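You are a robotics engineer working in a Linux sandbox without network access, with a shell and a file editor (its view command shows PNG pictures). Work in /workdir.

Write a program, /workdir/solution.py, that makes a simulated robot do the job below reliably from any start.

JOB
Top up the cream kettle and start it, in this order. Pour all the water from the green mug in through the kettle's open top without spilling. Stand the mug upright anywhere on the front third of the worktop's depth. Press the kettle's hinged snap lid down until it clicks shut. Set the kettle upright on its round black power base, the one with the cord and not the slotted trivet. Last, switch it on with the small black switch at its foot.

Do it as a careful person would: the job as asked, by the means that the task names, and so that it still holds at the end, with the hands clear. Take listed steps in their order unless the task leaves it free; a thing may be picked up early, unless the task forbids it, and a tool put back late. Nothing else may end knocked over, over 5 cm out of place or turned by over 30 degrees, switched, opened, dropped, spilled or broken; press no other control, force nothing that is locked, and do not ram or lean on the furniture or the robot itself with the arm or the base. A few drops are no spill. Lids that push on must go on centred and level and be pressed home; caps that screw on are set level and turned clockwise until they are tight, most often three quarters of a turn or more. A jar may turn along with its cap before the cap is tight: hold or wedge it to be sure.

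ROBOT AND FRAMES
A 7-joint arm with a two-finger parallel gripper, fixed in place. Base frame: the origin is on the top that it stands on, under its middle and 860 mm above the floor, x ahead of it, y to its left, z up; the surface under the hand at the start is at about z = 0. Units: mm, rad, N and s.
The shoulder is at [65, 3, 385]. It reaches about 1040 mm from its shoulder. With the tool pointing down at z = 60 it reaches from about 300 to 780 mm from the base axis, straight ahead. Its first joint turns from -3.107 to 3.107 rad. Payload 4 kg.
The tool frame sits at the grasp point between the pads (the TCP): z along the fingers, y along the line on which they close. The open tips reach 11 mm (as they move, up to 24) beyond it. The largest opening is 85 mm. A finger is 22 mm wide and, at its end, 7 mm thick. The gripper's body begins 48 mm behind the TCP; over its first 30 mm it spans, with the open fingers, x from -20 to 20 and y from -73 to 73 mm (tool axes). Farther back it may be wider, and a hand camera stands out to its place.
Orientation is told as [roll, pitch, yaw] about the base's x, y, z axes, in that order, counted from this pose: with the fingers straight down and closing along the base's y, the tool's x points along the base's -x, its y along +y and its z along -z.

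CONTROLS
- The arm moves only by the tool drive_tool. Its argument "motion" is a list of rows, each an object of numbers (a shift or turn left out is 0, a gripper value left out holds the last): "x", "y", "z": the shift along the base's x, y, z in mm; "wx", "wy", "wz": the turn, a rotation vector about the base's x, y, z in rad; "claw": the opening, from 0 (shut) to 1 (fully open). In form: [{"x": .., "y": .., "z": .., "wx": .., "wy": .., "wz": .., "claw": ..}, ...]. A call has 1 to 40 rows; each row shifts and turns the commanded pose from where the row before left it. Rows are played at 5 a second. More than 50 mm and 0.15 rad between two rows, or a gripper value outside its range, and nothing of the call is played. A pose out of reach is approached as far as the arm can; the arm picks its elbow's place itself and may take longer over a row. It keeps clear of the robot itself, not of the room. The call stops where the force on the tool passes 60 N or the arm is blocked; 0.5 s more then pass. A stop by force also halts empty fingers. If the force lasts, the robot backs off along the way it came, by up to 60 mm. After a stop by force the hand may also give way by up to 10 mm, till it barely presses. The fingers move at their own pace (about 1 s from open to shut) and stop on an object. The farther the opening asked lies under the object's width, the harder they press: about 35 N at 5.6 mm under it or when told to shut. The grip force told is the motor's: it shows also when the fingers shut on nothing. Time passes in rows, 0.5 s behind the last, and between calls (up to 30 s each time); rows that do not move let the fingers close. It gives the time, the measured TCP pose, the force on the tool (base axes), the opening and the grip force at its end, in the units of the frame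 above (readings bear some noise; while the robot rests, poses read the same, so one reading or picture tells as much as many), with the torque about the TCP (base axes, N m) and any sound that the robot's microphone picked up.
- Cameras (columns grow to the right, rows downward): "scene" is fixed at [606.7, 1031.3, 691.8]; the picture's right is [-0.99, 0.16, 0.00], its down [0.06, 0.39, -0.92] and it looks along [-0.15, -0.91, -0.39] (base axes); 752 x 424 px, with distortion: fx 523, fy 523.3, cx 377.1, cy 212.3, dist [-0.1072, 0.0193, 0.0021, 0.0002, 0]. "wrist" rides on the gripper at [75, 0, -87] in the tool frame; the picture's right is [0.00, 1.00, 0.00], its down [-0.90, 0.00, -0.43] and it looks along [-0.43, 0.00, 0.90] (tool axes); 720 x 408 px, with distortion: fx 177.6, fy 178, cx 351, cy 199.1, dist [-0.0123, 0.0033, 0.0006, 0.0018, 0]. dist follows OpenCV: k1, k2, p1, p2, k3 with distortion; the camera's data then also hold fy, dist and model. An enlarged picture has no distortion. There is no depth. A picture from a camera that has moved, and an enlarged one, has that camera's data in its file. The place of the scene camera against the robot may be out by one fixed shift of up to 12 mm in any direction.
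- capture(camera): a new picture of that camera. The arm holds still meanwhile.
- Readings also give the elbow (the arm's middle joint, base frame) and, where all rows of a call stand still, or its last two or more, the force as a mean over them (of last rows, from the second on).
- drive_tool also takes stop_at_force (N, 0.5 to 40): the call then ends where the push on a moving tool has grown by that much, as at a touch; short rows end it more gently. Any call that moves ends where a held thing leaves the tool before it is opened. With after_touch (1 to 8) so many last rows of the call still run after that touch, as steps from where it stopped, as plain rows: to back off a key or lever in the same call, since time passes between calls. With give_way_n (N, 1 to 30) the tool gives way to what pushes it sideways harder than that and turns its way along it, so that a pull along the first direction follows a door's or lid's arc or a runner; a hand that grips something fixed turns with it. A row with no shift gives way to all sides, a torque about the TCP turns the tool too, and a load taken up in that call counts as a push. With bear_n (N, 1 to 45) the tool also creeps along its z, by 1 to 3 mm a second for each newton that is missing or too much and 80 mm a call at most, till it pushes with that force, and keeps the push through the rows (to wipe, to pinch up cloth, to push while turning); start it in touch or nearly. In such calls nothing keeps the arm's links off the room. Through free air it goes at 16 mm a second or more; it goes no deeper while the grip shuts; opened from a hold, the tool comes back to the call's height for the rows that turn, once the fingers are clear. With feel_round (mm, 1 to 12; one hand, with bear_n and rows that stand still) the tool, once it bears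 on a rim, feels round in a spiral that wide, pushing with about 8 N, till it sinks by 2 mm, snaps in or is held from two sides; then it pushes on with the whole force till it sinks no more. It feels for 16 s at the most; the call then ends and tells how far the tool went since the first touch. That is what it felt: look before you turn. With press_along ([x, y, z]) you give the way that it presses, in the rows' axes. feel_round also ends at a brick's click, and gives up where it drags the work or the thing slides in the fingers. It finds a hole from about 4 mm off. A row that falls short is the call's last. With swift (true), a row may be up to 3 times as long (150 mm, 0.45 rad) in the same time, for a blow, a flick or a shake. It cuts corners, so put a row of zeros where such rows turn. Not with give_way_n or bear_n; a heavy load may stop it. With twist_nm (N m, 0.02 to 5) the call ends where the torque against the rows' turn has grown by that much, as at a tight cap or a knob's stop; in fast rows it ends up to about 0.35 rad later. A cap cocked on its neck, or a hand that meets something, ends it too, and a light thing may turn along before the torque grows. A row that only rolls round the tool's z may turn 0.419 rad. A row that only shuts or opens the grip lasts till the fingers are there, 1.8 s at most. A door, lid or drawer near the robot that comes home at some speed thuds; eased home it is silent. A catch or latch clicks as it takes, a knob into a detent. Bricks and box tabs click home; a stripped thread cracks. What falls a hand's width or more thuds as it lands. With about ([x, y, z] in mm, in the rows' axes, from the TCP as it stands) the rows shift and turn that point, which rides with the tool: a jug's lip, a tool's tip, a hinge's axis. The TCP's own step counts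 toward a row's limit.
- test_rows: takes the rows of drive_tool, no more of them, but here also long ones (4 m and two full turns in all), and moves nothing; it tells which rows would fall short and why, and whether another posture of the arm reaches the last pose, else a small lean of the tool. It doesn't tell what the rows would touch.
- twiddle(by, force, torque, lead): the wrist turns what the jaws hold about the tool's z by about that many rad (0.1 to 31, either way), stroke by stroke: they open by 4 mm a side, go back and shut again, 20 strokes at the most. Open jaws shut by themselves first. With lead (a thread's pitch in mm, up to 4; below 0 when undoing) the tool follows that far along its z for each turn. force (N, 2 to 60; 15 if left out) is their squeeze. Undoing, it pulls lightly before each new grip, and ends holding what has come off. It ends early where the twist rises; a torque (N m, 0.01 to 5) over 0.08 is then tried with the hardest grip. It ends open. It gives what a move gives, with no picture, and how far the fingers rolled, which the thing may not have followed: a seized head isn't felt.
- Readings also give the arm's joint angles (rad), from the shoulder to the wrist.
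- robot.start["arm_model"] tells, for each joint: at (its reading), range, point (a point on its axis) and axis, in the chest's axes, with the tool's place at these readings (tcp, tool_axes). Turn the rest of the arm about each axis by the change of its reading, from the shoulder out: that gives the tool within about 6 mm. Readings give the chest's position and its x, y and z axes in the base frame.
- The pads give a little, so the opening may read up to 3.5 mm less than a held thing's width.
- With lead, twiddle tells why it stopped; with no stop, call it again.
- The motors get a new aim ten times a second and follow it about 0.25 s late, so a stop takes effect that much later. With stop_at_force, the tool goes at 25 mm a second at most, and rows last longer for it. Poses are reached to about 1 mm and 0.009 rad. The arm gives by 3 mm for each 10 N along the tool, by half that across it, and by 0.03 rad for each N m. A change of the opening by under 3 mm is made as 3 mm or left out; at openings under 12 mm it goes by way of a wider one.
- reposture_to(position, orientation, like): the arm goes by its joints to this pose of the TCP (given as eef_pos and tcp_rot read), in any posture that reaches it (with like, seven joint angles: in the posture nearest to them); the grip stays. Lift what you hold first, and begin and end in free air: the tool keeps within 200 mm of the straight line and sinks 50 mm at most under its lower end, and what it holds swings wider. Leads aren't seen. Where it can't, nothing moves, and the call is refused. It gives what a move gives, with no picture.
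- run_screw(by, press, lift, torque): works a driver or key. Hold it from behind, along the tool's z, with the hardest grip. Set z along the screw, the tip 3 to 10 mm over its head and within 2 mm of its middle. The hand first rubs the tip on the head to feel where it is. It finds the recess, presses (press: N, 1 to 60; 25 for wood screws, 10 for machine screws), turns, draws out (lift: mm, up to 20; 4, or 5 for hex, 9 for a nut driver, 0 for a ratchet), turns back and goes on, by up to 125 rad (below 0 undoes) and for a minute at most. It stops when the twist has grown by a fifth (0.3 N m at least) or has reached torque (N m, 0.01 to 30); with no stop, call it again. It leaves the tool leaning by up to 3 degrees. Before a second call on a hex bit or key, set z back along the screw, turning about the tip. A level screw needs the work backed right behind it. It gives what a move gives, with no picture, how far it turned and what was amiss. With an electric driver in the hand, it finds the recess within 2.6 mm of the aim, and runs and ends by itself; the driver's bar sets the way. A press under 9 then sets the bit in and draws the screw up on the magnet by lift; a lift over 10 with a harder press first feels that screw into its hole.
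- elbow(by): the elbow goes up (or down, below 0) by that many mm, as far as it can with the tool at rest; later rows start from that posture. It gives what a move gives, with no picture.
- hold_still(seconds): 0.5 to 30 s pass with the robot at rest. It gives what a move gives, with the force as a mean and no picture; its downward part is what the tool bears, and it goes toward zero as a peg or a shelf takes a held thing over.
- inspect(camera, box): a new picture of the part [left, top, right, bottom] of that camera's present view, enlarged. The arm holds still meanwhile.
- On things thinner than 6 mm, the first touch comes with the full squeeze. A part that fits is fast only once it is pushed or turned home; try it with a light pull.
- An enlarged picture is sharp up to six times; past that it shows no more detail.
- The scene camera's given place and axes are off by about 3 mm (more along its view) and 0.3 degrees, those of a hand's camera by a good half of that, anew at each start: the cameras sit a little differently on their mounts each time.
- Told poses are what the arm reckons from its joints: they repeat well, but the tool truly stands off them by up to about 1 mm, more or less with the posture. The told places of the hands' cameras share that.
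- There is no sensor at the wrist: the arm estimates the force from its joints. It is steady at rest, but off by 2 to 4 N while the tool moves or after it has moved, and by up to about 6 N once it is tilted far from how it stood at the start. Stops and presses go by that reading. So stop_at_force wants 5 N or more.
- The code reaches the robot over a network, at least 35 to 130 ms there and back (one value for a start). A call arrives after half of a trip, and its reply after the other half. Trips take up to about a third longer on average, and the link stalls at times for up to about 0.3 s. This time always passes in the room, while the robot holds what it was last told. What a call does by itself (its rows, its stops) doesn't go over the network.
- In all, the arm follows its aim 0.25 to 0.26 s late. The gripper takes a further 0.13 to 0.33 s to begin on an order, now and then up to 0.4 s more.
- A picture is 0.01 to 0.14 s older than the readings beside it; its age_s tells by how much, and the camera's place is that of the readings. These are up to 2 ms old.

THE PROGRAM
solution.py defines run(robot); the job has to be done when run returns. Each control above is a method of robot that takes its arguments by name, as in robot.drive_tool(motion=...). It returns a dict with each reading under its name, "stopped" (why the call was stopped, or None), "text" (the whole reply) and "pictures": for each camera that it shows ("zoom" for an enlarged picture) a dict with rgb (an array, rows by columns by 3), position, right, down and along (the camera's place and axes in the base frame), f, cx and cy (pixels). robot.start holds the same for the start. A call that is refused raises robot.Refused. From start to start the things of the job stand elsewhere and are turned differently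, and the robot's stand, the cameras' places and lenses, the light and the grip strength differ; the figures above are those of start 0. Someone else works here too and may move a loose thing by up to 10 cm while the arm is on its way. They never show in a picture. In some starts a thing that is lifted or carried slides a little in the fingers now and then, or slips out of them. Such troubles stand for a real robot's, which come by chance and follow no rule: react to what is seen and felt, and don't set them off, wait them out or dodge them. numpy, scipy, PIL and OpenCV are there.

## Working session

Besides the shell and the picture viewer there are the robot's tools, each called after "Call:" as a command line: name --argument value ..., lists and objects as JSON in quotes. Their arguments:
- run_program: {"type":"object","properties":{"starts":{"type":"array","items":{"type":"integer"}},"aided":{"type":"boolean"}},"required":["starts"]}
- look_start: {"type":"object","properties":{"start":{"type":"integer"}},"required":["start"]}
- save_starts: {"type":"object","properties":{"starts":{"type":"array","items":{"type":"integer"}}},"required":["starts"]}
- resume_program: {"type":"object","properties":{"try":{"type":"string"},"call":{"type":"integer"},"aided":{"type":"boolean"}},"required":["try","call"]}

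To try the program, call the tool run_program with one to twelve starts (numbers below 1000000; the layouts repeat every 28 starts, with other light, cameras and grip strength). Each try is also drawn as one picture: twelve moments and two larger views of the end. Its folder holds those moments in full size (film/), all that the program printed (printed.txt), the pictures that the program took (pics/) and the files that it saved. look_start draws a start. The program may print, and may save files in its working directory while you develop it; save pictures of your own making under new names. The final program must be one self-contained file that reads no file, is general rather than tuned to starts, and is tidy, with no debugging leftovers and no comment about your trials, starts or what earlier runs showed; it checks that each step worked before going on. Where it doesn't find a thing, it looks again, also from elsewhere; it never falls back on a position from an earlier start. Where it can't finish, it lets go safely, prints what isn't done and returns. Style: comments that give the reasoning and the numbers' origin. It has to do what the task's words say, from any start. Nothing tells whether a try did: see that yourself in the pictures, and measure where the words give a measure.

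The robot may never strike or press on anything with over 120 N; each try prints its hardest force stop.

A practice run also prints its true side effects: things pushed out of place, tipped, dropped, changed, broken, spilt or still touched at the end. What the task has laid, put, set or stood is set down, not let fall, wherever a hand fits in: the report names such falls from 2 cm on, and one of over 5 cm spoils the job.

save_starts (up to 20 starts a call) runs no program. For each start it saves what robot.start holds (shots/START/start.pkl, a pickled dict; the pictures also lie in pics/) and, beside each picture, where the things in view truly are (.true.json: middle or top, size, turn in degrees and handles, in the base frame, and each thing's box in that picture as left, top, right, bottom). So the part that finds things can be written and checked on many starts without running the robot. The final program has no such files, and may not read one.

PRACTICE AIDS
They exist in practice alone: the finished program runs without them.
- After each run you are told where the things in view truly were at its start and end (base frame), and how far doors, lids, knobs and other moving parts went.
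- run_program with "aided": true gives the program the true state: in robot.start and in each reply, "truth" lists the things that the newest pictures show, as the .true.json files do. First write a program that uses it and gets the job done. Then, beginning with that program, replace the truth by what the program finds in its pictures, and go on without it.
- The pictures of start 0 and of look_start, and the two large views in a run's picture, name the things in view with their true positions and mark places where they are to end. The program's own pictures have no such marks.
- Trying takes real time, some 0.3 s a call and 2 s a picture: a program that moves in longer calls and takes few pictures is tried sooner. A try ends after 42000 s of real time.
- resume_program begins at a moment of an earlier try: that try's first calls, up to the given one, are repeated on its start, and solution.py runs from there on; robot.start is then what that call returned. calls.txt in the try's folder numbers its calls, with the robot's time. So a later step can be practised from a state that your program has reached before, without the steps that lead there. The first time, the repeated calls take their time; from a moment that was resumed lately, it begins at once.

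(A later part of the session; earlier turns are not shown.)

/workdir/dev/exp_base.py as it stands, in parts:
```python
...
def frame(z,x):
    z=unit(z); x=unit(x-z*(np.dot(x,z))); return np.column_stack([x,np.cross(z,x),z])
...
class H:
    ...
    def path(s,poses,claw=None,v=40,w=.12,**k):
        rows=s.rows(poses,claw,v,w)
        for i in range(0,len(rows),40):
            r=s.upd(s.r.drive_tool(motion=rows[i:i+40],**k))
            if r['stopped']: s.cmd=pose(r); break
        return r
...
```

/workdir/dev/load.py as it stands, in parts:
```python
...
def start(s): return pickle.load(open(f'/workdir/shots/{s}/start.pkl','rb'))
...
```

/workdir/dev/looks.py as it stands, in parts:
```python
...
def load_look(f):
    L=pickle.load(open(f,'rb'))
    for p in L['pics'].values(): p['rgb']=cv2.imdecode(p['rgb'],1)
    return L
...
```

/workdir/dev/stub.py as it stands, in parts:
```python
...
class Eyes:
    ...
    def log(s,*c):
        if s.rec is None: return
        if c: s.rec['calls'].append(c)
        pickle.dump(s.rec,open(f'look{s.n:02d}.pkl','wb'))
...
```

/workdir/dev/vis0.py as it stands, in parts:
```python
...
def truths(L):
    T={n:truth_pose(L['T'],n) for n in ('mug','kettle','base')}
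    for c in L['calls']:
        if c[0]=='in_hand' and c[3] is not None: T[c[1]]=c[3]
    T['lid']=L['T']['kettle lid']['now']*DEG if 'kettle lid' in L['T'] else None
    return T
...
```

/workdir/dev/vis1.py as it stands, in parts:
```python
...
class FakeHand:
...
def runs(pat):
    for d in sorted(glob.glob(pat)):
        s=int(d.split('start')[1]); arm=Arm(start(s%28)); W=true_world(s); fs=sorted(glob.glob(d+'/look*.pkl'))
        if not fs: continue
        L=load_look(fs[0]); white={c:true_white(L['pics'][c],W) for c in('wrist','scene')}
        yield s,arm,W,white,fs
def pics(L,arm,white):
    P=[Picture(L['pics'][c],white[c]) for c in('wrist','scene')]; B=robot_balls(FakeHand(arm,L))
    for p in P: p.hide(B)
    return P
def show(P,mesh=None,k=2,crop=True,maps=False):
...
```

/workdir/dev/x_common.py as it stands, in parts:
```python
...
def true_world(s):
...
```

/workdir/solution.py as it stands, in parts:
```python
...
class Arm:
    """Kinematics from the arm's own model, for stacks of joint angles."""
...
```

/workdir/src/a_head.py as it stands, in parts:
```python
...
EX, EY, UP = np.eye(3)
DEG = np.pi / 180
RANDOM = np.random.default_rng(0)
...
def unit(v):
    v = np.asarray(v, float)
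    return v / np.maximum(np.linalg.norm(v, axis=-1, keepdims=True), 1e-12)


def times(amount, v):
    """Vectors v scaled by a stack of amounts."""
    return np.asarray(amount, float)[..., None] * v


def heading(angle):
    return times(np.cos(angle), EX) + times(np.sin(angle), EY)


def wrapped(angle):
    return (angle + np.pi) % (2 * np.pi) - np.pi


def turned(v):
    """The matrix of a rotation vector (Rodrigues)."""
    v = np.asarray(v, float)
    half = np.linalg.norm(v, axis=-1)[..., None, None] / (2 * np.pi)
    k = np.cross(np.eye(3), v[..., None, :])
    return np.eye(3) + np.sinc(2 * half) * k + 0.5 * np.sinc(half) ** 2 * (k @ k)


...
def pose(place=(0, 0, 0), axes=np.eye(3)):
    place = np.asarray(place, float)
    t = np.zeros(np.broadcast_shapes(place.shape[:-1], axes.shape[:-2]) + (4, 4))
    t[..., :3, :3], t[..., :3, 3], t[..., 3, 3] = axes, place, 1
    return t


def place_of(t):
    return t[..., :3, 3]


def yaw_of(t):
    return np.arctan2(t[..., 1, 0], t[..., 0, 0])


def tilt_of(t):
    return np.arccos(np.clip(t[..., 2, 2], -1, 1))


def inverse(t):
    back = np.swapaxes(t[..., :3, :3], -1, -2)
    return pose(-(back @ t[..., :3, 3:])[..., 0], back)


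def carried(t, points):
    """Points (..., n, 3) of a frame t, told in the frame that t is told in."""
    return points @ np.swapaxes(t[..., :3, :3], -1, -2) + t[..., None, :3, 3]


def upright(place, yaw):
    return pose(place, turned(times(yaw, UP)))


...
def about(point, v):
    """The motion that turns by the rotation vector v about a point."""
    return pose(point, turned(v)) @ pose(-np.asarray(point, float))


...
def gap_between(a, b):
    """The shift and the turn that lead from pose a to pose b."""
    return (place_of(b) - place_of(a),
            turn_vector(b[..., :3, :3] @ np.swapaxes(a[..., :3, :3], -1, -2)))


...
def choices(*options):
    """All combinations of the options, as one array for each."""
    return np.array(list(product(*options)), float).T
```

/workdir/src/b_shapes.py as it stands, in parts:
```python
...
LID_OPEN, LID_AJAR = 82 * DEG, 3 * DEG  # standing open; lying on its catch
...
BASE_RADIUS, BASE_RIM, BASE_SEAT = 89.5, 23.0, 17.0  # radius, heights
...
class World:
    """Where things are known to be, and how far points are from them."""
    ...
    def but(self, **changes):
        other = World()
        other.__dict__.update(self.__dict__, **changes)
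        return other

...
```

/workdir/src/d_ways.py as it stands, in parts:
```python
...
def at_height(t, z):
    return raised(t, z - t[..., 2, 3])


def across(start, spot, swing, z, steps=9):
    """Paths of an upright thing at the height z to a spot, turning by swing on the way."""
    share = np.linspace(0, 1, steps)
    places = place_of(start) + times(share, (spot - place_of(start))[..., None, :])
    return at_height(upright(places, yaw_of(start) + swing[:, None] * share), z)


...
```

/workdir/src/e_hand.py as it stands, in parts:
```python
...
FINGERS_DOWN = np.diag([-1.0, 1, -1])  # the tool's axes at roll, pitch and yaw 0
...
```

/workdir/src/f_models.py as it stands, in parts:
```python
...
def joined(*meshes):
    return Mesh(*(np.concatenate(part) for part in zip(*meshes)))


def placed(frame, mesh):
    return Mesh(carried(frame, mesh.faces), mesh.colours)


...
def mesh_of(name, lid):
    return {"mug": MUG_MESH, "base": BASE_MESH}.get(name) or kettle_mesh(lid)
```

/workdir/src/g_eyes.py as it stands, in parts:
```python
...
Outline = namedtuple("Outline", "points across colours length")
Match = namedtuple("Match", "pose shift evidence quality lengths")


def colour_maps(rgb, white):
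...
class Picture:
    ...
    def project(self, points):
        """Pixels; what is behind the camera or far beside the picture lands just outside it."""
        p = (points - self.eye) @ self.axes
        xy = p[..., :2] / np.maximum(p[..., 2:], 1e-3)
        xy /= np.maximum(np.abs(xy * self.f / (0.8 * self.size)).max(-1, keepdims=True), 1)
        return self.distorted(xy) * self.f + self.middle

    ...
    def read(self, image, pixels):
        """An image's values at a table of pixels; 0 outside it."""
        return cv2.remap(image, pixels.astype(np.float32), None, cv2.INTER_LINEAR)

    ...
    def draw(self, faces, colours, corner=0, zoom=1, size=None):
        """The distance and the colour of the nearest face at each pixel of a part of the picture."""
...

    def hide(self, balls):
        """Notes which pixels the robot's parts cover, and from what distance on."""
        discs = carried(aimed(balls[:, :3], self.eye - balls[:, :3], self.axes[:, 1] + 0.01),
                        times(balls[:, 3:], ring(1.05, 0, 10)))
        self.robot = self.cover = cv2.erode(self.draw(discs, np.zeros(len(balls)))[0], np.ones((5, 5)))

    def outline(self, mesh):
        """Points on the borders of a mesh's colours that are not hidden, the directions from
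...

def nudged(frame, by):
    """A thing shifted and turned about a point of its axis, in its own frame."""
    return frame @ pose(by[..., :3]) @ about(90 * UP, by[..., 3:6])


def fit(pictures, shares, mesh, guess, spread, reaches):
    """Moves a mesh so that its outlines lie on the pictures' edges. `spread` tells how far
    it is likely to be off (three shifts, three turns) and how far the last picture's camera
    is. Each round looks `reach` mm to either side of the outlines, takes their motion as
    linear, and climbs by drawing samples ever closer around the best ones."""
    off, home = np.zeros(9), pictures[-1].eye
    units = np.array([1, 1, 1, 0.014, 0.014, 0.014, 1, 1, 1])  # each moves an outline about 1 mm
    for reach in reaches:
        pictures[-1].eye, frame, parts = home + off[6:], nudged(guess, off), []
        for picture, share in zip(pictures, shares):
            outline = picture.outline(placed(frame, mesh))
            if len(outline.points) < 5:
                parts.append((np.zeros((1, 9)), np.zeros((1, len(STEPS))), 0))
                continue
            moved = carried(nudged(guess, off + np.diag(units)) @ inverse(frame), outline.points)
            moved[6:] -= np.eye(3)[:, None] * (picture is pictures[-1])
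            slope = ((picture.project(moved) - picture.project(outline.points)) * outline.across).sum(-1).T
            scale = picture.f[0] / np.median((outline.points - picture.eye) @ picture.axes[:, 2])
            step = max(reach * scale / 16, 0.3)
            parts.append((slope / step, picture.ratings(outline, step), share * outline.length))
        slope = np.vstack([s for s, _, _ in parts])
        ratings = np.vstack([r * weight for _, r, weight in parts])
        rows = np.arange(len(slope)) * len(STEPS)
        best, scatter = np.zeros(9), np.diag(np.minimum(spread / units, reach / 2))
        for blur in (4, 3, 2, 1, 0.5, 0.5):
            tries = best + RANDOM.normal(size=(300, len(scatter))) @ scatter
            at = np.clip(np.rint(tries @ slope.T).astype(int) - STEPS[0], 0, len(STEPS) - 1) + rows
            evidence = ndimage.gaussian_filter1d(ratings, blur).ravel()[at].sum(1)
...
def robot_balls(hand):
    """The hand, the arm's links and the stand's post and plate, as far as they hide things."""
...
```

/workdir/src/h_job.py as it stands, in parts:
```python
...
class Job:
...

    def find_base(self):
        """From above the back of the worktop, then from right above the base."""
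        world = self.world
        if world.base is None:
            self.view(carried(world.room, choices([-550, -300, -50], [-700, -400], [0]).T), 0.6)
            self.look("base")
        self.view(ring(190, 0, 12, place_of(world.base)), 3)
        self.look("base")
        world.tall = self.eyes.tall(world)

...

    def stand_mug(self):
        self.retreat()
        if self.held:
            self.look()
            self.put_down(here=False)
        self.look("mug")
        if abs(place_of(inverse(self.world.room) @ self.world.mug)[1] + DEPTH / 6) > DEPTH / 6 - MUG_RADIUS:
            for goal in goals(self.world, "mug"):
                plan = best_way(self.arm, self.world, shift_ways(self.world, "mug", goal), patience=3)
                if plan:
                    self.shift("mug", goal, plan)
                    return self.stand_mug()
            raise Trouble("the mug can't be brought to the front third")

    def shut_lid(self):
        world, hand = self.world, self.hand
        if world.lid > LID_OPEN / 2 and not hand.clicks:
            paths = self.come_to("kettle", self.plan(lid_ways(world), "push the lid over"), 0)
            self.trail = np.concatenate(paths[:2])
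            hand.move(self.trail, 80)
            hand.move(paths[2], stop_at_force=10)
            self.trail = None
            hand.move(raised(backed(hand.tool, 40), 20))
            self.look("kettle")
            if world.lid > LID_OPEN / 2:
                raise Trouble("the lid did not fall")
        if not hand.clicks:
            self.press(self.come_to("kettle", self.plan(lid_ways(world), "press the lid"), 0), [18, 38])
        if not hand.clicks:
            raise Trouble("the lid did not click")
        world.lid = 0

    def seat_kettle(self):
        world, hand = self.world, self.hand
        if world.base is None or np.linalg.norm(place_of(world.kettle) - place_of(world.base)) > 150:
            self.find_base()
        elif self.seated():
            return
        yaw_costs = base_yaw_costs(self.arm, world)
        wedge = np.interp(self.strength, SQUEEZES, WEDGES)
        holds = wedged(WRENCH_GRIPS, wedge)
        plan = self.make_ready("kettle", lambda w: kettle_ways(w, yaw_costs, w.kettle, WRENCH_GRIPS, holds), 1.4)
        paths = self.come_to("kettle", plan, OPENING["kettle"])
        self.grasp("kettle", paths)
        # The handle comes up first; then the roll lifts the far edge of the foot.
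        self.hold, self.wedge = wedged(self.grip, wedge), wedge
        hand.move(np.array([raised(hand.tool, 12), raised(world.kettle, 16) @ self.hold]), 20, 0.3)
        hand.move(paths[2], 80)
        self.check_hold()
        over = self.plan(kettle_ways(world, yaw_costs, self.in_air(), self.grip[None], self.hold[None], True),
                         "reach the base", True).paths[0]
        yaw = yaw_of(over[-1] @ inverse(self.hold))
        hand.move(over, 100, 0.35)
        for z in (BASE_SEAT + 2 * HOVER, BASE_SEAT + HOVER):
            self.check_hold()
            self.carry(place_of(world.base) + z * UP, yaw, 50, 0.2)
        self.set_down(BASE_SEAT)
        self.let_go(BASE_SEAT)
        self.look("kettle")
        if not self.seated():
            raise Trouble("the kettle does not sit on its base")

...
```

```bash
cd /workdir && export OMP_NUM_THREADS=1 OPENBLAS_NUM_THREADS=1 && python - <<'E'
s=open('src/g_eyes.py').read()
s=s.replace('''def nudged(frame, by):
    """A thing shifted and turned about a point of its axis, in its own frame."""
    return frame @ pose(by[..., :3]) @ about(90 * UP, by[..., 3:6])
''','''def nudged(frame, by):
    return frame @ pose(by[..., :3], turned(by[..., 3:6]))
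''')
s=s.replace("def fit(pictures, shares, mesh,","def fit(pictures, mesh,").replace("for picture, share in zip(pictures, shares):","for picture in pictures:").replace("share * outline.length","outline.length")
s=s.replace("off, home = np.zeros(9), pictures[-1].eye","off, home, spread = np.zeros(9), pictures[-1].eye, np.array(spread)")
s=s.replace('''    def hide(self, balls):''','''    def read_at(self, image, points):
        """An image's values at a table of points, and whether these show."""
        pixels = self.project(points)
        return self.read(image, pixels), self.free(pixels, np.linalg.norm(points - self.eye, axis=-1))

    def hide(self, balls):''')
s+='''

def best_of(matches):
    return max(matches, key=lambda match: match.evidence)


def likely_poses(pictures, mesh, places, yaws, count):
    """Upright poses, well apart, at which a mesh's faces fall on pixels of their colours."""
    faces, colours = (part[mesh.colours < PALE] for part in mesh)
    outward = np.cross(faces[:, 2] - faces[:, 0], faces[:, 3] - faces[:, 1])
    area = np.cumsum(np.linalg.norm(outward, axis=1))
    some = np.searchsorted(area, np.linspace(0, area[-1], 130))
    scores = np.zeros((len(yaws), len(places)))
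    for (i, yaw), picture in product(enumerate(yaws), pictures):
        turn = upright((0, 0, 0), yaw)
        points = places[:, None] + carried(turn, faces[some].mean(1))
        maps, free = picture.read_at(picture.maps, points)
        facing = free * np.maximum((unit(picture.eye - points) * carried(turn, unit(outward[some]))).sum(-1), 0)
        suits = maps[:, np.arange(len(some)), colours[some]] - np.array([0.25, 0.25, 0.65])[colours[some]]
        scores[i] += (facing * suits).sum(1) / (facing.sum(1) + 8)
    poses, score = upright(places, yaws[scores.argmax(0)]), scores.max(0)
    for _ in range(count):
        best = np.argmax(score)
        score[np.linalg.norm(places - places[best], axis=1) < 45] = -np.inf
        yield poses[best]


def darkening(pictures, frames, ends, across):
    """For each frame and each of many lines side by side, how surely the pictures turn
    darker across that line. `across` holds the lines' offsets, in even steps."""
    lines = np.linspace(*ends, 30)[:, None] + across
    total = 0
    for picture in pictures:
        points = carried(frames, lines.reshape(-1, 3))
        light, free = picture.read_at(np.log(picture.rgb.mean(2, np.float32) + 8), points)
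        light, free = (v.reshape(len(frames), *lines.shape[:2]) for v in (light, free))
        fall = -ndimage.gaussian_filter1d(light, 1.5, 2, 1) / np.linalg.norm(across[1] - across[0])
        total = total + (np.tanh(30 * fall) * ndimage.minimum_filter1d(free, 9, 2)).mean(1)
    return total / len(pictures)


CAMERAS = ("wrist", "scene")
FLOOR, TOP_THICKNESS = -860.0, 30.0
# An outline that lies on its thing rates 0.25 to 0.5 on average, one on other things 0.1.
GOOD, FAIR = 0.27, 0.14
YAWS = np.arange(0, 360, 30) * DEG


class Eyes:
    """Finds things in a pair of pictures. The wrist camera gives their places; the scene
    camera may be 12 mm off, so its place is fitted along and then remembered."""

    def __init__(self, robot, hand):
        self.robot, self.hand, self.shift = robot, hand, np.zeros(3)
        self.whites, self.pictures, self.overviews = [128, 128], [], []

    def look(self):
        self.pictures = [Picture(self.robot.capture(camera=camera)["pictures"][camera], white, shift)
                         for camera, white, shift in zip(CAMERAS, self.whites, (0, self.shift))]
        for picture in self.pictures:
            picture.hide(robot_balls(self.hand))

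    def room(self, guess):
        """The room's frame by the dark floor beside the worktop's front edge and at the side
        wall's foot, and by the gap at the worktop's end; all that the wrist has seen counts."""
        self.overviews.append(self.pictures[0])
        room = guess
        for turn, reach, step in [(75, 330, 8)] * (guess is None) + [(3, 45, 1.5)]:
            yaws, offsets = np.linspace(-turn, turn, 61) * DEG, np.arange(-reach, reach, step)
            # The first guess is that the arm faces along the worktop, with the wall just in reach.
            frames = upright((0, 0, 0), yaws) @ (pose([800, 100, 0]) if room is None else room)
            front, end, foot = 0, darkening(self.overviews, frames, [[0, -700, 0], [0, -10, 0]], times(offsets, EX)), 0
            for picture in self.overviews:
                z = -TOP_THICKNESS * (carried(inverse(frames[30]), picture.eye[None])[0, 1] > 0)
                front += darkening([picture], frames, [[-650, 0, z], [-100, 0, z]], times(offsets, EY))
            foot = darkening(self.overviews, frames, [[18, 150, FLOOR], [18, 1100, FLOOR]], times(offsets, -EX))
            side = 0.5 * end + foot[:, ::-1]
            i = np.argmax(front.max(1) / len(self.overviews) + side.max(1))
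            room = frames[i] @ pose([offsets[side[i].argmax()], offsets[front[i].argmax()], 0])
        self.score = front[i].max() / len(self.overviews), side[i].max()
        if min(self.score) < 0.15:
            return None
        # The brighter half of the front third is bare worktop, which stands for white.
        spots = carried(room, choices(range(-640, -30, 20), range(-230, -20, 20), [0]).T)
        for i, picture in enumerate(self.pictures):
            colours, free = picture.read_at(picture.rgb, spots[None])
            if free.sum() > 30:
                light = colours[free].sum(1)
                self.whites[i] = np.median(colours[free][light >= np.median(light)], 0)
        return room

    def mind_others(self, name, world):
        others = [placed(getattr(world, other), mesh_of(other, world.lid)) for other in ("mug", "kettle")
                  if other != name and getattr(world, other) is not None]
        for picture in self.pictures:
            picture.cover = picture.robot
            if others:
                picture.cover = np.minimum(picture.robot, cv2.erode(picture.draw(*joined(*others))[0], None))

    def search(self, name, world, near):
        """The best match on the worktop, or within what a thing may have been moved by."""
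        places = carried(world.room, choices(range(-790, -30, 15), range(-700, -20, 15), [0]).T)
        if near is not None:
            places = places[np.linalg.norm(places - place_of(near), axis=1) < 130]
        mesh, rough = mesh_of(name, world.lid), [15, 15, 0, 0, 0, 0.3, 4, 4, 4]
        guesses = likely_poses(self.pictures, mesh, places, YAWS[:1 if name == "base" else None], 6)
        matches = [fit(self.pictures, mesh, guess, rough, (25, 8)) for guess in guesses]
        if name == "base":
            return best_of([match for match in matches if self.plain_black(match.pose)] or [NO_MATCH])
        place = place_of(best_of(matches).pose)
        return best_of(matches + [fit(self.pictures, mesh, guess, rough, (25, 8)) for guess in upright(place, YAWS)])

    def plain_black(self, disc):
        """The base has a seventh of the worktop's brightness all over; the trivet is grey,
        and striped by its slots."""
        spots = choices(range(-60, 61, 4), range(-60, 61, 4), [BASE_SEAT]).T
        spots = carried(disc, spots[np.linalg.norm(spots[:, :2], axis=1) < 62])
        dark, free = self.pictures[0].read_at(self.pictures[0].maps, spots[None])
        self.black = np.percentile(dark[free][:, DARK], [10, 50, 90]) if free.mean() > 0.3 else None
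        return self.black is not None and self.black[0] > 0.9

    def refined(self, name, world, guess, lid, reaches=(20, 8, 4)):
        on_base = name == "kettle" and world.base is not None and np.hypot(*place_of(inverse(world.base) @ guess)[:2]) < 100
        guess = at_height(guess, BASE_SEAT * on_base)
        return fit(self.pictures, mesh_of(name, lid), guess, [10, 10, 0, 0, 0, 0.2 * (name != "base"), 5, 5, 5], reaches)

    def find(self, name, world):
        """Measures a standing thing. Gives its pose or None, and the lid's angle."""
        self.mind_others(name, world)
        known, found = getattr(world, name), []
        lids = (LID_OPEN, LID_AJAR) if name == "kettle" and world.lid else (world.lid,)
        if known is not None:
            found = [(self.refined(name, world, known, lid), lid) for lid in lids]
        if not any(match.quality > GOOD for match, _ in found):
            for lid in lids:
                match = self.search(name, world.but(lid=lid), None)
                if match is not NO_MATCH:
                    found.append((self.refined(name, world, match.pose, lid, (8, 4)), lid))
        match, lid = max(found + [(NO_MATCH, world.lid)], key=lambda pair: pair[0].evidence)
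        self.match = match
        if match.quality < FAIR:
            return None, world.lid
        if match.lengths[0] > 200 and match.lengths[1] > 150:
            self.shift = self.shift + match.shift
        return match.pose, lid

    def watch(self, name, world):
        """The new pose of a thing that is clearly no longer where it stood, else the old one."""
        self.mind_others(name, world)
        known, mesh = getattr(world, name), mesh_of(name, world.lid)
        still = self.match = fit(self.pictures, mesh, known, [2, 2, 0, 0, 0, 0.02, 4, 4, 4], (5,))
        if still.quality > GOOD or still.lengths.sum() < 100:
            return known
        other = best_of([self.search(name, world, known), self.refined(name, world, known, world.lid)])
        if other.quality > GOOD and other.evidence > 1.3 * max(still.evidence, 0) + 40:
            return other.pose
        return known

    def in_hand(self, name, world):
        """The pose of the held thing, which may have slid and turned about the pads."""
        self.mind_others(name, world)
        tool = self.hand.tool
        hold = inverse(tool) @ getattr(world, name)
        mesh, spread = placed(hold, mesh_of(name, world.lid)), [6, 3, 4, 0.1, 0.1, 0.1, 3, 3, 3]
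        best = fit(self.pictures, mesh, tool, spread, (12, 6, 3))
        self.first = best
        for _ in range(3):
            if best.quality > GOOD:
                break
            guesses = nudged(tool, RANDOM.normal(size=(15, 6)) * [14, 3, 8, 0.08, 0.2, 0.08])
            rough = best_of([best] + [fit(self.pictures, mesh, guess, spread, (20, 8)) for guess in guesses])
            best = fit(self.pictures, mesh, rough.pose, spread, (6, 3))
        self.match = best
        return best.pose @ hold if best.quality > FAIR else None
'''
s=s.replace('''Match = namedtuple("Match", "pose shift evidence quality lengths")
''','''Match = namedtuple("Match", "pose shift evidence quality lengths")
NO_MATCH = Match(None, None, -np.inf, 0, None)
''')
open('src/g_eyes.py','w').write(s)
E
cat >> dev/vis1.py <<'E'
class FakeRobot:
    def capture(s,camera): return {'pictures':{camera:s.pics[camera]}}
def eyes_on(E,L,arm):
    E.hand=FakeHand(arm,L); E.robot.pics=L['pics']; E.look()
def start_look(s):
    st=start(s); return dict(pics=st['pictures'],tool=pose(st['eef_pos'],Rotation.from_euler('xyz',st['tcp_rot']).as_matrix()@FINGERS_DOWN),q=np.array(st['joint angles']),width=st['grip_width'])
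def room_err(W,r):
    if r is None: return None
    return np.r_[place_of(inverse(W.room)@r)[:2],wrapped(yaw_of(r)-yaw_of(W.room))/DEG].round(1)
E
cat > dev/v11.py <<'E'
exec(open('/workdir/dev/vis1.py').read())
import os
R=[]
for s in sorted(map(int,os.listdir('shots'))):
    arm=Arm(start(s)); W=true_world(s); E=Eyes(FakeRobot(),None); eyes_on(E,start_look(s),arm); t=time.time(); r=E.room(None); e=room_err(W,r); R.append(np.r_[e if e is not None else [np.nan]*3,E.score])
    if e is None or (np.abs(e)>[14,10,1]).any() or min(E.score)<.3: print(s,e,np.round(E.score,2),'%.1fs'%(time.time()-t))
print(np.nanmean(R,0),np.nanstd(R,0),np.nanmin(R,0))
for s,arm,W,white,fs in runs('runs/01[6-9]_*'):
    if not os.path.exists(f'shots/{s}'): continue
    E=Eyes(FakeRobot(),None); eyes_on(E,start_look(s),arm); r=E.room(None); eyes_on(E,load_look(fs[0]),arm); r2=E.room(r); print(s,room_err(W,r),room_err(W,r2),np.round(E.score,2),E.whites[0]-white['wrist'])
E
python dev/v11.py
```

```text
4 [-8.8 10.7  1. ] [0.63 0.89] 0.2s
5 [-17.7   3.1   0.7] [0.96 1.06] 0.2s
8 [-15.4   5.3   0.8] [0.97 1.05] 0.2s
11 [-14.2   4.7   0.7] [0.57 0.68] 0.2s
12 [-15.9   0.3   0.5] [0.88 0.88] 0.2s
16 [-21.  -2.   0.] [0.68 0.85] 0.2s
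18 [-20.8  -0.8   0.5] [0.68 0.76] 0.2s
19 [-16.7   5.3   0.7] [0.87 0.98] 0.2s
26 [-15.7   1.2   0.4] [0.89 0.86] 0.2s
27 [-16.5   9.6   0.8] [0.63 0.98] 0.2s
30 [-18.3   0.8   0.8] [0.66 0.79] 0.2s
41 [-15.7  -0.4   0.1] [0.9  1.02] 0.2s
49 [-8.2 11.9  0.9] [0.71 0.68] 0.2s
58 [-22.1  -1.1  -0.2] [0.98 0.96] 0.2s
63 [-14.7   5.2   0.7] [0.8  1.03] 0.2s
69 [-16.9   4.6   0.5] [0.91 1.03] 0.2s
97 [-28.2  -3.9   0.1] [0.93 1.08] 0.1s
155 [-20.5  -0.4   0.3] [0.94 0.96] 0.2s
157 [-14.4   0.7   0.5] [0.85 1.11] 0.2s
159 [-14.1   4.4   0.9] [0.81 0.88] 0.2s
160 [-9.5 13.5  0.8] [0.73 0.94] 0.2s
164 [-10.3  10.6   1. ] [0.37 0.85] 0.2s
166 [-14.7   0.8   0.7] [0.66 0.73] 0.2s
[-11.17   3.55   0.59   0.81   0.97] [4.83 3.51 0.25 0.15 0.14] [-28.2   -4.5   -0.2    0.37   0.63]
0 [-10.7   2.2   0.4] [-9.4  3.8  0.5] [0.82 0.74] [1. 0. 1.]
3 [-3.9 -0.1  0.5] [-6.9  1.4  0.5] [0.85 0.88] [ 0. -1. -1.]
3 [-3.9 -0.1  0.5] [-4.1  4.3  0.6] [0.65 1.29] [3.  3.  2.5]
3 [-3.9 -0.1  0.5] [-4.1  4.3  0.6] [0.64 1.28] [3. 3. 2.]
1 [-11.2   3.2   0.7] [-8.1  3.3  0.6] [0.79 0.72] [-1.   0.  -1.5]
10 [-7.7  1.8  0.7] [-7.4  1.8  0.5] [0.63 0.7 ] [1. 1. 1.]
13 [-9.3 -0.7  0.2] [-9.2  0.6  0.1] [0.85 0.84] [0. 1. 0.]
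2 [-12.7   5.5   1. ] [-11.1   6.9   0.9] [0.65 0.66] [-1.  0.  0.]
21 [-7.8  6.7  0.7] [-7.4  5.4  0.5] [0.62 0.71] [1. 0. 1.]
4 [-8.8 10.7  1. ] [-7.4 12.2  1. ] [0.75 0.69] [0. 1. 0.]
5 [-17.7   3.1   0.7] [-14.6   6.2   0.6] [0.76 0.75] [0. 1. 1.]
6 [-6.2  2.2  0.4] [-5.9  2.1  0.2] [0.96 0.78] [-1.  0.  1.]
7 [-13.6   6.9   0.3] [-7.7  3.9  0.4] [0.8  0.75] [-1. -1. -1.]
8 [-15.4   5.3   0.8] [-12.1   6.8   0.6] [0.92 0.75] [ 0.  -0.5  0.5]
```

```bash
cd /workdir && export OMP_NUM_THREADS=1 OPENBLAS_NUM_THREADS=1 && cat > dev/v12.py <<'E'
exec(open('/workdir/dev/vis1.py').read())
import os
def one(P,room,a,b,ax):
    o=np.arange(-45,45,1.); d=darkening([P],room[None],[a,b],times(o,ax))[0]; d=ndimage.gaussian_filter1d(d,2); return o[d.argmax()] if d.max()>.4 else np.nan
R=[];RS=[]
for s in sorted(map(int,os.listdir('shots'))):
    arm=Arm(start(s)); W=true_world(s); P=pics(start_look(s),arm,dict(wrist=128,scene=128))
    for p,RR in zip(P,(R,RS)):
        z=-30*(carried(inverse(W.room),p.eye[None])[0,1]>0)
        RR.append([one(p,W.room,[18,y,-860],[18,y+200,-860],-EX) for y in range(0,1200,200)]+[one(p,W.room,[x,0,z],[x+100,0,z],EY) for x in range(-700,-100,100)]+[z]+[one(p,W.room,[0,y,0],[0,y+100,0],EX) for y in range(-700,0,100)])
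for R in (np.array(R),np.array(RS)):
    print('foot',np.nanmedian(R[:,:6],0),np.nanstd(R[:,:6],0)); print('end',np.nanmedian(R[:,13:],0),np.isfinite(R[:,13:]).sum(0))
    for z in (0,-30): print('front',z,np.nanmedian(R[R[:,12]==z,6:12],0),np.nanstd(R[R[:,12]==z,6:12],0))
E
python dev/v12.py 2>/dev/null; python - <<'E'
import json
for t in json.load(open('/workdir/shots/0/pics/000_scene.true.json'))['things']:
    if t['name'] in('worktop',) or 'wall' in t['name']: print(t)
print(json.load(open('/workdir/shots/0/pics/000_wrist.json')))
E
```

```text
foot [16. 18. 18. 18. 19. 19.] [5.79 4.79 4.7  5.17 5.32 5.82]
end [-3.5 -4.  -3.  -4.  -4.  -4.  -4. ] [24 37 42 33 41 38 36]
front 0 [-1.   0.   0.  -1.  -1.5 -1. ] [ 2.21  8.12  2.16  2.46 11.21 16.22]
front -30 [1. 1. 1. 0. 0. 0.] [11.99  2.61  2.61  1.85  1.86  2.28]
foot [ 6.   9.  11.5 11.  11.  11. ] [9.53 7.49 7.17 7.05 9.07 9.14]
end [3.  5.5 5.  5.  4.5 5.  6. ] [53 50 51 48 44 57 69]
front 0 [1.5 2.  2.  1.5 6.  1. ] [ 5.59  5.31  5.88 10.82  8.73 10.76]
front -30 [-4.5 -4.5 -3.  -3.  -2.  -2. ] [ 9.56 12.97 11.34  4.97  4.94  7.41]
{'name': 'worktop', 'top': [114.0, -32.0, 0.0], 'size': [1551.0, 250.0], 'yaw': 180.0, 'box': [167, 182, 765, 364]}
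{'position': [295.0, 66.4, 628.0], 'right': [0.0023, 1.0, 0.0026], 'down': [0.9026, -0.0031, 0.4306], 'along': [0.4306, 0.0013, -0.9026], 'f': 177.6, 'cx': 351.0, 'cy': 199.1, 'fy': 178.0, 'dist': [-0.0123, 0.0033, 0.0006, 0.0018, 0], 'model': 'radial', 'age_s': 0.033}
```

```bash
cd /workdir && export OMP_NUM_THREADS=1 OPENBLAS_NUM_THREADS=1 && sed -i 's/\[\[18, 150, FLOOR\], \[18, 1100, FLOOR\]\]/[[0, 150, FLOOR], [0, 1100, FLOOR]]/' src/g_eyes.py && python dev/v11.py
```

```text
[-3.12 -1.07 -0.11  0.81  1.02] [3.71 2.79 0.22 0.16 0.15] [-13.3   -7.4   -0.6    0.37   0.65]
0 [0.  0.5 0. ] [-0.8 -1.3 -0.4] [0.81 0.9 ] [0. 0. 0.]
3 [ 4.2 -6.6 -0.4] [ 0.7 -2.4 -0.1] [0.84 0.9 ] [ 0. -1. -1.]
3 [ 4.2 -6.6 -0.4] [ 5.2 -0.9 -0.1] [0.69 1.25] [3. 3. 3.]
3 [ 4.2 -6.6 -0.4] [ 3.7 -0.9 -0.1] [0.69 1.27] [3. 3. 3.]
1 [-3.2 -1.   0.1] [-1.7  0.5  0.1] [0.81 0.83] [0. 0. 0.]
10 [-0.8 -5.4 -0.4] [-0.8 -2.4 -0.4] [0.61 0.73] [0. 0. 0.]
13 [-0.9 -4.9 -0.6] [-2.6 -1.7 -0.5] [0.86 0.91] [0. 1. 0.]
2 [-7.3 -0.9  0.2] [-5.9  2.1  0.2] [0.66 0.74] [-1.  0.  0.]
21 [-1.3 -7.4 -0.1] [-3. -0.  0.] [0.6  0.76] [0.  0.  0.5]
4 [-4.6 -2.4 -0.2] [-0.7  6.5  0.1] [0.76 0.73] [1. 2. 2.]
5 [-11.  -1.   0.] [-6.5  2.   0. ] [0.88 0.89] [0. 0. 0.]
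6 [-1.  -2.7 -0.3] [ 0.5 -1.2 -0.3] [0.98 0.86] [-1.  0.  0.]
7 [-1.1  5.5 -0.2] [-1.1  1.  -0.2] [0.83 0.81] [-1.  0.  0.]
8 [-8.7  0.6  0.1] [-4.   3.5  0. ] [0.95 0.82] [0. 0. 1.]
```

```bash
cd /workdir && export OMP_NUM_THREADS=1 OPENBLAS_NUM_THREADS=1 && cat > dev/v13.py <<'E'
exec(open('/workdir/dev/vis1.py').read())
rng=np.random.default_rng(int(sys.argv[3]) if len(sys.argv)>3 else 0); OUT=[]
def err(t,p):
    if p is None: return np.full(3,999.)
    d=gap_between(t,p); return np.r_[np.linalg.norm(d[0]),abs(d[1][2])/DEG,np.hypot(*d[1][:2])/DEG]
def noisy(t,a,b): return upright(place_of(t)+np.r_[rng.normal(size=2)*a,0],yaw_of(t)+rng.normal()*b*DEG)
def moved(t): return upright(place_of(t)+heading(rng.uniform(0,7))*rng.uniform(20,100),yaw_of(t)+rng.normal()*20*DEG)
for s,arm,W,white,fs in runs(sys.argv[1]):
    E=Eyes(FakeRobot(),None); E.whites=[white['wrist'],white['scene']]
    for f in fs[1:]:
        L=load_look(f); T=truths(L); eyes_on(E,L,arm); by=L['by'][-2]; tag=f'{f[5:8]} {s}:{int(f[-6:-4])} {L["by"][-3][:6]}>{by[:7]}'
        w=World(); w.room=W.room; w.lid=T['lid'] if T['lid'] is not None else 0
        w.lid=0 if w.lid<DEG else LID_AJAR if w.lid<.7 else LID_OPEN
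        for c in L['calls']:
            if c[0] in('find','in_hand') and c[2] is not None: setattr(w,c[1],c[2])
        for c in L['calls']:
            if c[0] not in('find','in_hand') or c[-1] is None: continue
            n,t=c[1],c[-1]; t0=time.time(); q=lambda:'q %.2f ev %.0f %s %.1fs'%(E.match.quality,E.match.evidence,None if E.match.lengths is None else E.match.lengths.round(),time.time()-t0)
            def rec(kind,p,bad,extra=''):
                e=err(t,p); 
                if n=='base': e[1]=0
                OUT.append((kind,n,tag,e,E.match.quality,time.time()-t0))
                if bad(e): print(tag,kind,n,e.round(1),q(),extra,flush=True)
            if c[0]=='in_hand':
                if 'h' in sys.argv[2]:
                    p=E.in_hand(n,w); rec('hand',p,lambda e:e[0]>6 or e[2]>2 or e[1]>6 or E.match.quality<.2)
                    g=L['tool']@pose(np.r_[rng.uniform(-1,1)*(35 if n=='mug' else 10),0,rng.normal()*3],turned(EY*rng.uniform(-1,1)*(.4 if n=='mug' else .1)))@inverse(L['tool'])@t; t0=time.time()
                    p=E.in_hand(n,w.but(**{n:g})); rec('slid',p,lambda e:e[0]>8 or e[2]>4 or e[1]>15,err(t,g).round())
                continue
            if tilt_of(t)>8*DEG: continue
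            near=np.linalg.norm(place_of(t)+100*UP-place_of(L['tool']))<290 and not any(x[0]=='in_hand' for x in L['calls'])
            need=by=='survey' and n!='base' or by=='find_base' and n=='base' or by in('come_to','stand_mug','shift','shut_lid','seat_kettle') and near and n!='base'
            if need and 'f' in sys.argv[2]:
                lid0=c[3]; p,lid=E.find(n,w.but(lid=lid0 if n=='kettle' else w.lid,**{n:None if c[2] is None else noisy(c[2],3,2)}))
                rec('first' if c[2] is None else 'find',p,lambda e:e[0]>(8 if by in('survey','find_base') else 4.5) or e[1]>(5 if n=='mug' else 2) or abs(lid-w.lid)>.1 or E.match.quality<.2,f'lid {lid:.2f} {w.lid:.2f} '+(str(E.black) if n=='base' else ''))
                if c[2] is not None:
                    t0=time.time(); p,lid=E.find(n,w.but(**{n:moved(t)})); rec('findmoved',p,lambda e:e[0]>8 or e[1]>8)
            elif need: E.find(n,w.but(**{n:t}))
            elif 'w' in sys.argv[2]:
                g=noisy(t,2,1); p=E.watch(n,w.but(**{n:g})); rec('watch',p,lambda e:p is not g)
                if rng.uniform()<.4 or n=='kettle':
                    g=moved(t); t0=time.time(); p=E.watch(n,w.but(**{n:g})); rec('watchmoved',p,lambda e:(e[0]>12 or e[1]>12) and (p is not g or n=='kettle'),'kept' if p is g else 'WRONG')
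for key in sorted({o[:2] for o in OUT}):
    e=np.array([o[3] for o in OUT if o[:2]==key]); qq=np.array([o[4:] for o in OUT if o[:2]==key])
    print(key,len(e),'med',np.median(e,0).round(1),'p90',np.percentile(e,90,axis=0).round(1),'max',e.max(0).round(1),'q',np.percentile(qq[:,0],[0,10,50]).round(2),'t %.1f'%qq[:,1].mean())
E
(python dev/v13.py 'runs/019_*' h > /tmp/h.txt 2>&1 &); time python dev/v13.py 'runs/019_*' f
```

```text
< truncated: earlier output is in /tmp/bash_jobs.1000/933fb32ec9da/stdout >
1.43 
019 1:9 run>stand_m find kettle [22.7  2.   0.2] q 0.46 ev 421 [172. 738.] 0.1s lid 1.43 1.43 
019 1:9 run>stand_m findmoved kettle [33.8  1.8  0.2] q 0.48 ev 425 [162. 732.] 5.2s 
019 1:21 run>seat_ke findmoved kettle [999. 999. 999.] q 0.13 ev 309 [2185.  268.] 2.3s 
019 10:12 run>stand_m find kettle [2.  0.2 0.1] q 0.22 ev 309 [704. 703.] 5.2s lid 0.05 1.43 
019 10:12 run>stand_m findmoved kettle [ 1.7 93.9  0.2] q 0.18 ev 285 [818. 722.] 5.2s 
019 2:21 run>seat_ke findmoved kettle [999. 999. 999.] q 0.02 ev 73 [2454.  905.] 2.8s 
019 21:3 pour>come_to find mug [6.6 0.4 0. ] q 0.43 ev 283 [655.   0.] 0.1s lid 1.43 1.43 
019 21:3 pour>come_to find kettle [6.1 0.7 0.2] q 0.33 ev 899 [1844.  897.] 0.1s lid 1.43 1.43 
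019 21:9 run>stand_m find mug [5.9 1.9 0. ] q 0.42 ev 429 [668. 344.] 0.1s lid 1.43 1.43 
019 21:9 run>stand_m findmoved mug [6.1 8.4 0. ] q 0.36 ev 365 [666. 337.] 0.1s 
019 21:9 run>stand_m find kettle [4.5 2.3 0.2] q 0.24 ev 42 [110.  61.] 4.7s lid 0.05 1.43 
019 21:9 run>stand_m findmoved kettle [999. 999. 999.] q 0.10 ev 42 [358.  71.] 4.7s 
019 21:15 seat_k>come_to find mug [6.3 0.4 0. ] q 0.44 ev 446 [632. 384.] 0.1s lid 0.00 0.00 
019 235:3 pour>come_to findmoved mug [ 4.3 75.6  0. ] q 0.42 ev 335 [644. 152.] 2.4s 
019 235:9 run>stand_m find mug [ 6.6 10.   0. ] q 0.37 ev 300 [639. 180.] 0.1s lid 1.43 1.43 
019 235:11 run>shut_li find kettle [5.1 0.1 0.2] q 0.27 ev 459 [732. 994.] 5.9s lid 0.05 0.05 
019 235:12 shut_l>come_to find kettle [5.7 0.7 0.2] q 0.31 ev 506 [626. 997.] 0.2s lid 0.05 0.05 
019 235:17 seat_k>come_to find mug [5.7 0.9 0. ] q 0.36 ev 308 [768.  84.] 0.1s lid 0.00 0.00 
019 319:3 pour>come_to findmoved mug [ 1.9 72.3  0. ] q 0.46 ev 300 [655.   0.] 2.6s 
019 319:9 run>stand_m find mug [1.9 8.8 0. ] q 0.45 ev 295 [646.  13.] 0.1s lid 1.43 1.43 
019 319:9 run>stand_m findmoved mug [ 2.1 50.3  0. ] q 0.45 ev 294 [648.  11.] 2.5s 
019 319:17 seat_k>come_to find mug [7.  2.7 0. ] q 0.47 ev 114 [241.   0.] 0.0s lid 0.00 0.00 
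019 319:17 seat_k>come_to findmoved mug [17.4 21.6  0. ] q 0.26 ev 85 [326.   0.] 2.3s 
019 319:17 seat_k>come_to findmoved kettle [999. 999. 999.] q -0.03 ev -56 [1696.  128.] 2.7s 
019 319:21 run>seat_ke findmoved kettle [999. 999. 999.] q 0.05 ev 88 [1480.  396.] 2.7s 
019 4:2 run>survey first kettle [999. 999. 999.] q -0.04 ev -27 [584. 121.] 4.6s lid 1.43 1.43 
019 4:6 pour>come_to find mug [4.6 0.1 0. ] q 0.34 ev 480 [667. 727.] 0.1s lid 1.43 1.43 
019 4:12 run>stand_m findmoved kettle [31.1  0.1  0.2] q 0.21 ev 312 [ 436. 1038.] 5.2s 
019 4:15 shut_l>come_to findmoved kettle [999. 999. 999.] q -0.07 ev -65 [625. 308.] 5.2s 
019 4:18 shut_l>come_to findmoved kettle [999. 999. 999.] q -0.06 ev -70 [794. 288.] 2.6s 
019 4:23 run>survey find mug [2.3 0.2 0. ] q 0.19 ev 179 [665. 268.] 2.3s lid 0.00 0.00 
019 4:23 run>survey find kettle [34.9  0.4  0.2] q 0.18 ev 185 [525. 501.] 5.3s lid 0.05 0.00 
019 4:23 run>survey findmoved kettle [34.5  0.2  0.2] q 0.17 ev 181 [532. 519.] 2.5s 
019 4:26 run>survey find mug [2.6 1.5 0. ] q 0.14 ev 197 [662. 701.] 2.3s lid 0.00 0.00 
019 4:26 run>survey findmoved mug [999. 999. 999.] q 0.14 ev 190 [673. 697.] 2.6s 
019 4:26 run>survey findmoved kettle [15.9  0.4  0.2] q 0.23 ev 247 [489. 596.] 2.7s 
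019 6:17 seat_k>find_ba find base [8. 0. 0.] q 0.32 ev 119 [294.  75.] 0.1s lid 0.00 0.00 [1.06 1.08 1.1 ]
019 6:17 seat_k>find_ba findmoved base [8.5 0.  0. ] q 0.32 ev 117 [295.  73.] 0.4s 
019 6:23 switch>come_to findmoved kettle [ 3.8 94.6  0.2] q 0.17 ev 621 [2670.  883.] 2.7s 
019 7:6 pour>come_to findmoved kettle [ 4.1 15.   0.1] q 0.20 ev 258 [474. 816.] 5.4s 
019 7:12 run>stand_m findmoved kettle [ 4.  16.9  0.1] q 0.30 ev 625 [1296.  768.] 5.7s 
019 7:14 run>shut_li find kettle [0.8 0.3 0.1] q 0.20 ev 225 [682. 454.] 5.6s lid 0.05 0.05 
019 7:15 shut_l>come_to find kettle [1.4 1.3 0.1] q 0.16 ev 169 [606. 425.] 5.4s lid 0.05 0.05 
019 7:15 shut_l>come_to findmoved kettle [999. 999. 999.] q 0.08 ev 129 [1171.  503.] 5.4s 
Still running in the background as job /tmp/bash_jobs.1000/933fb32ec9da (pid 6688).
```

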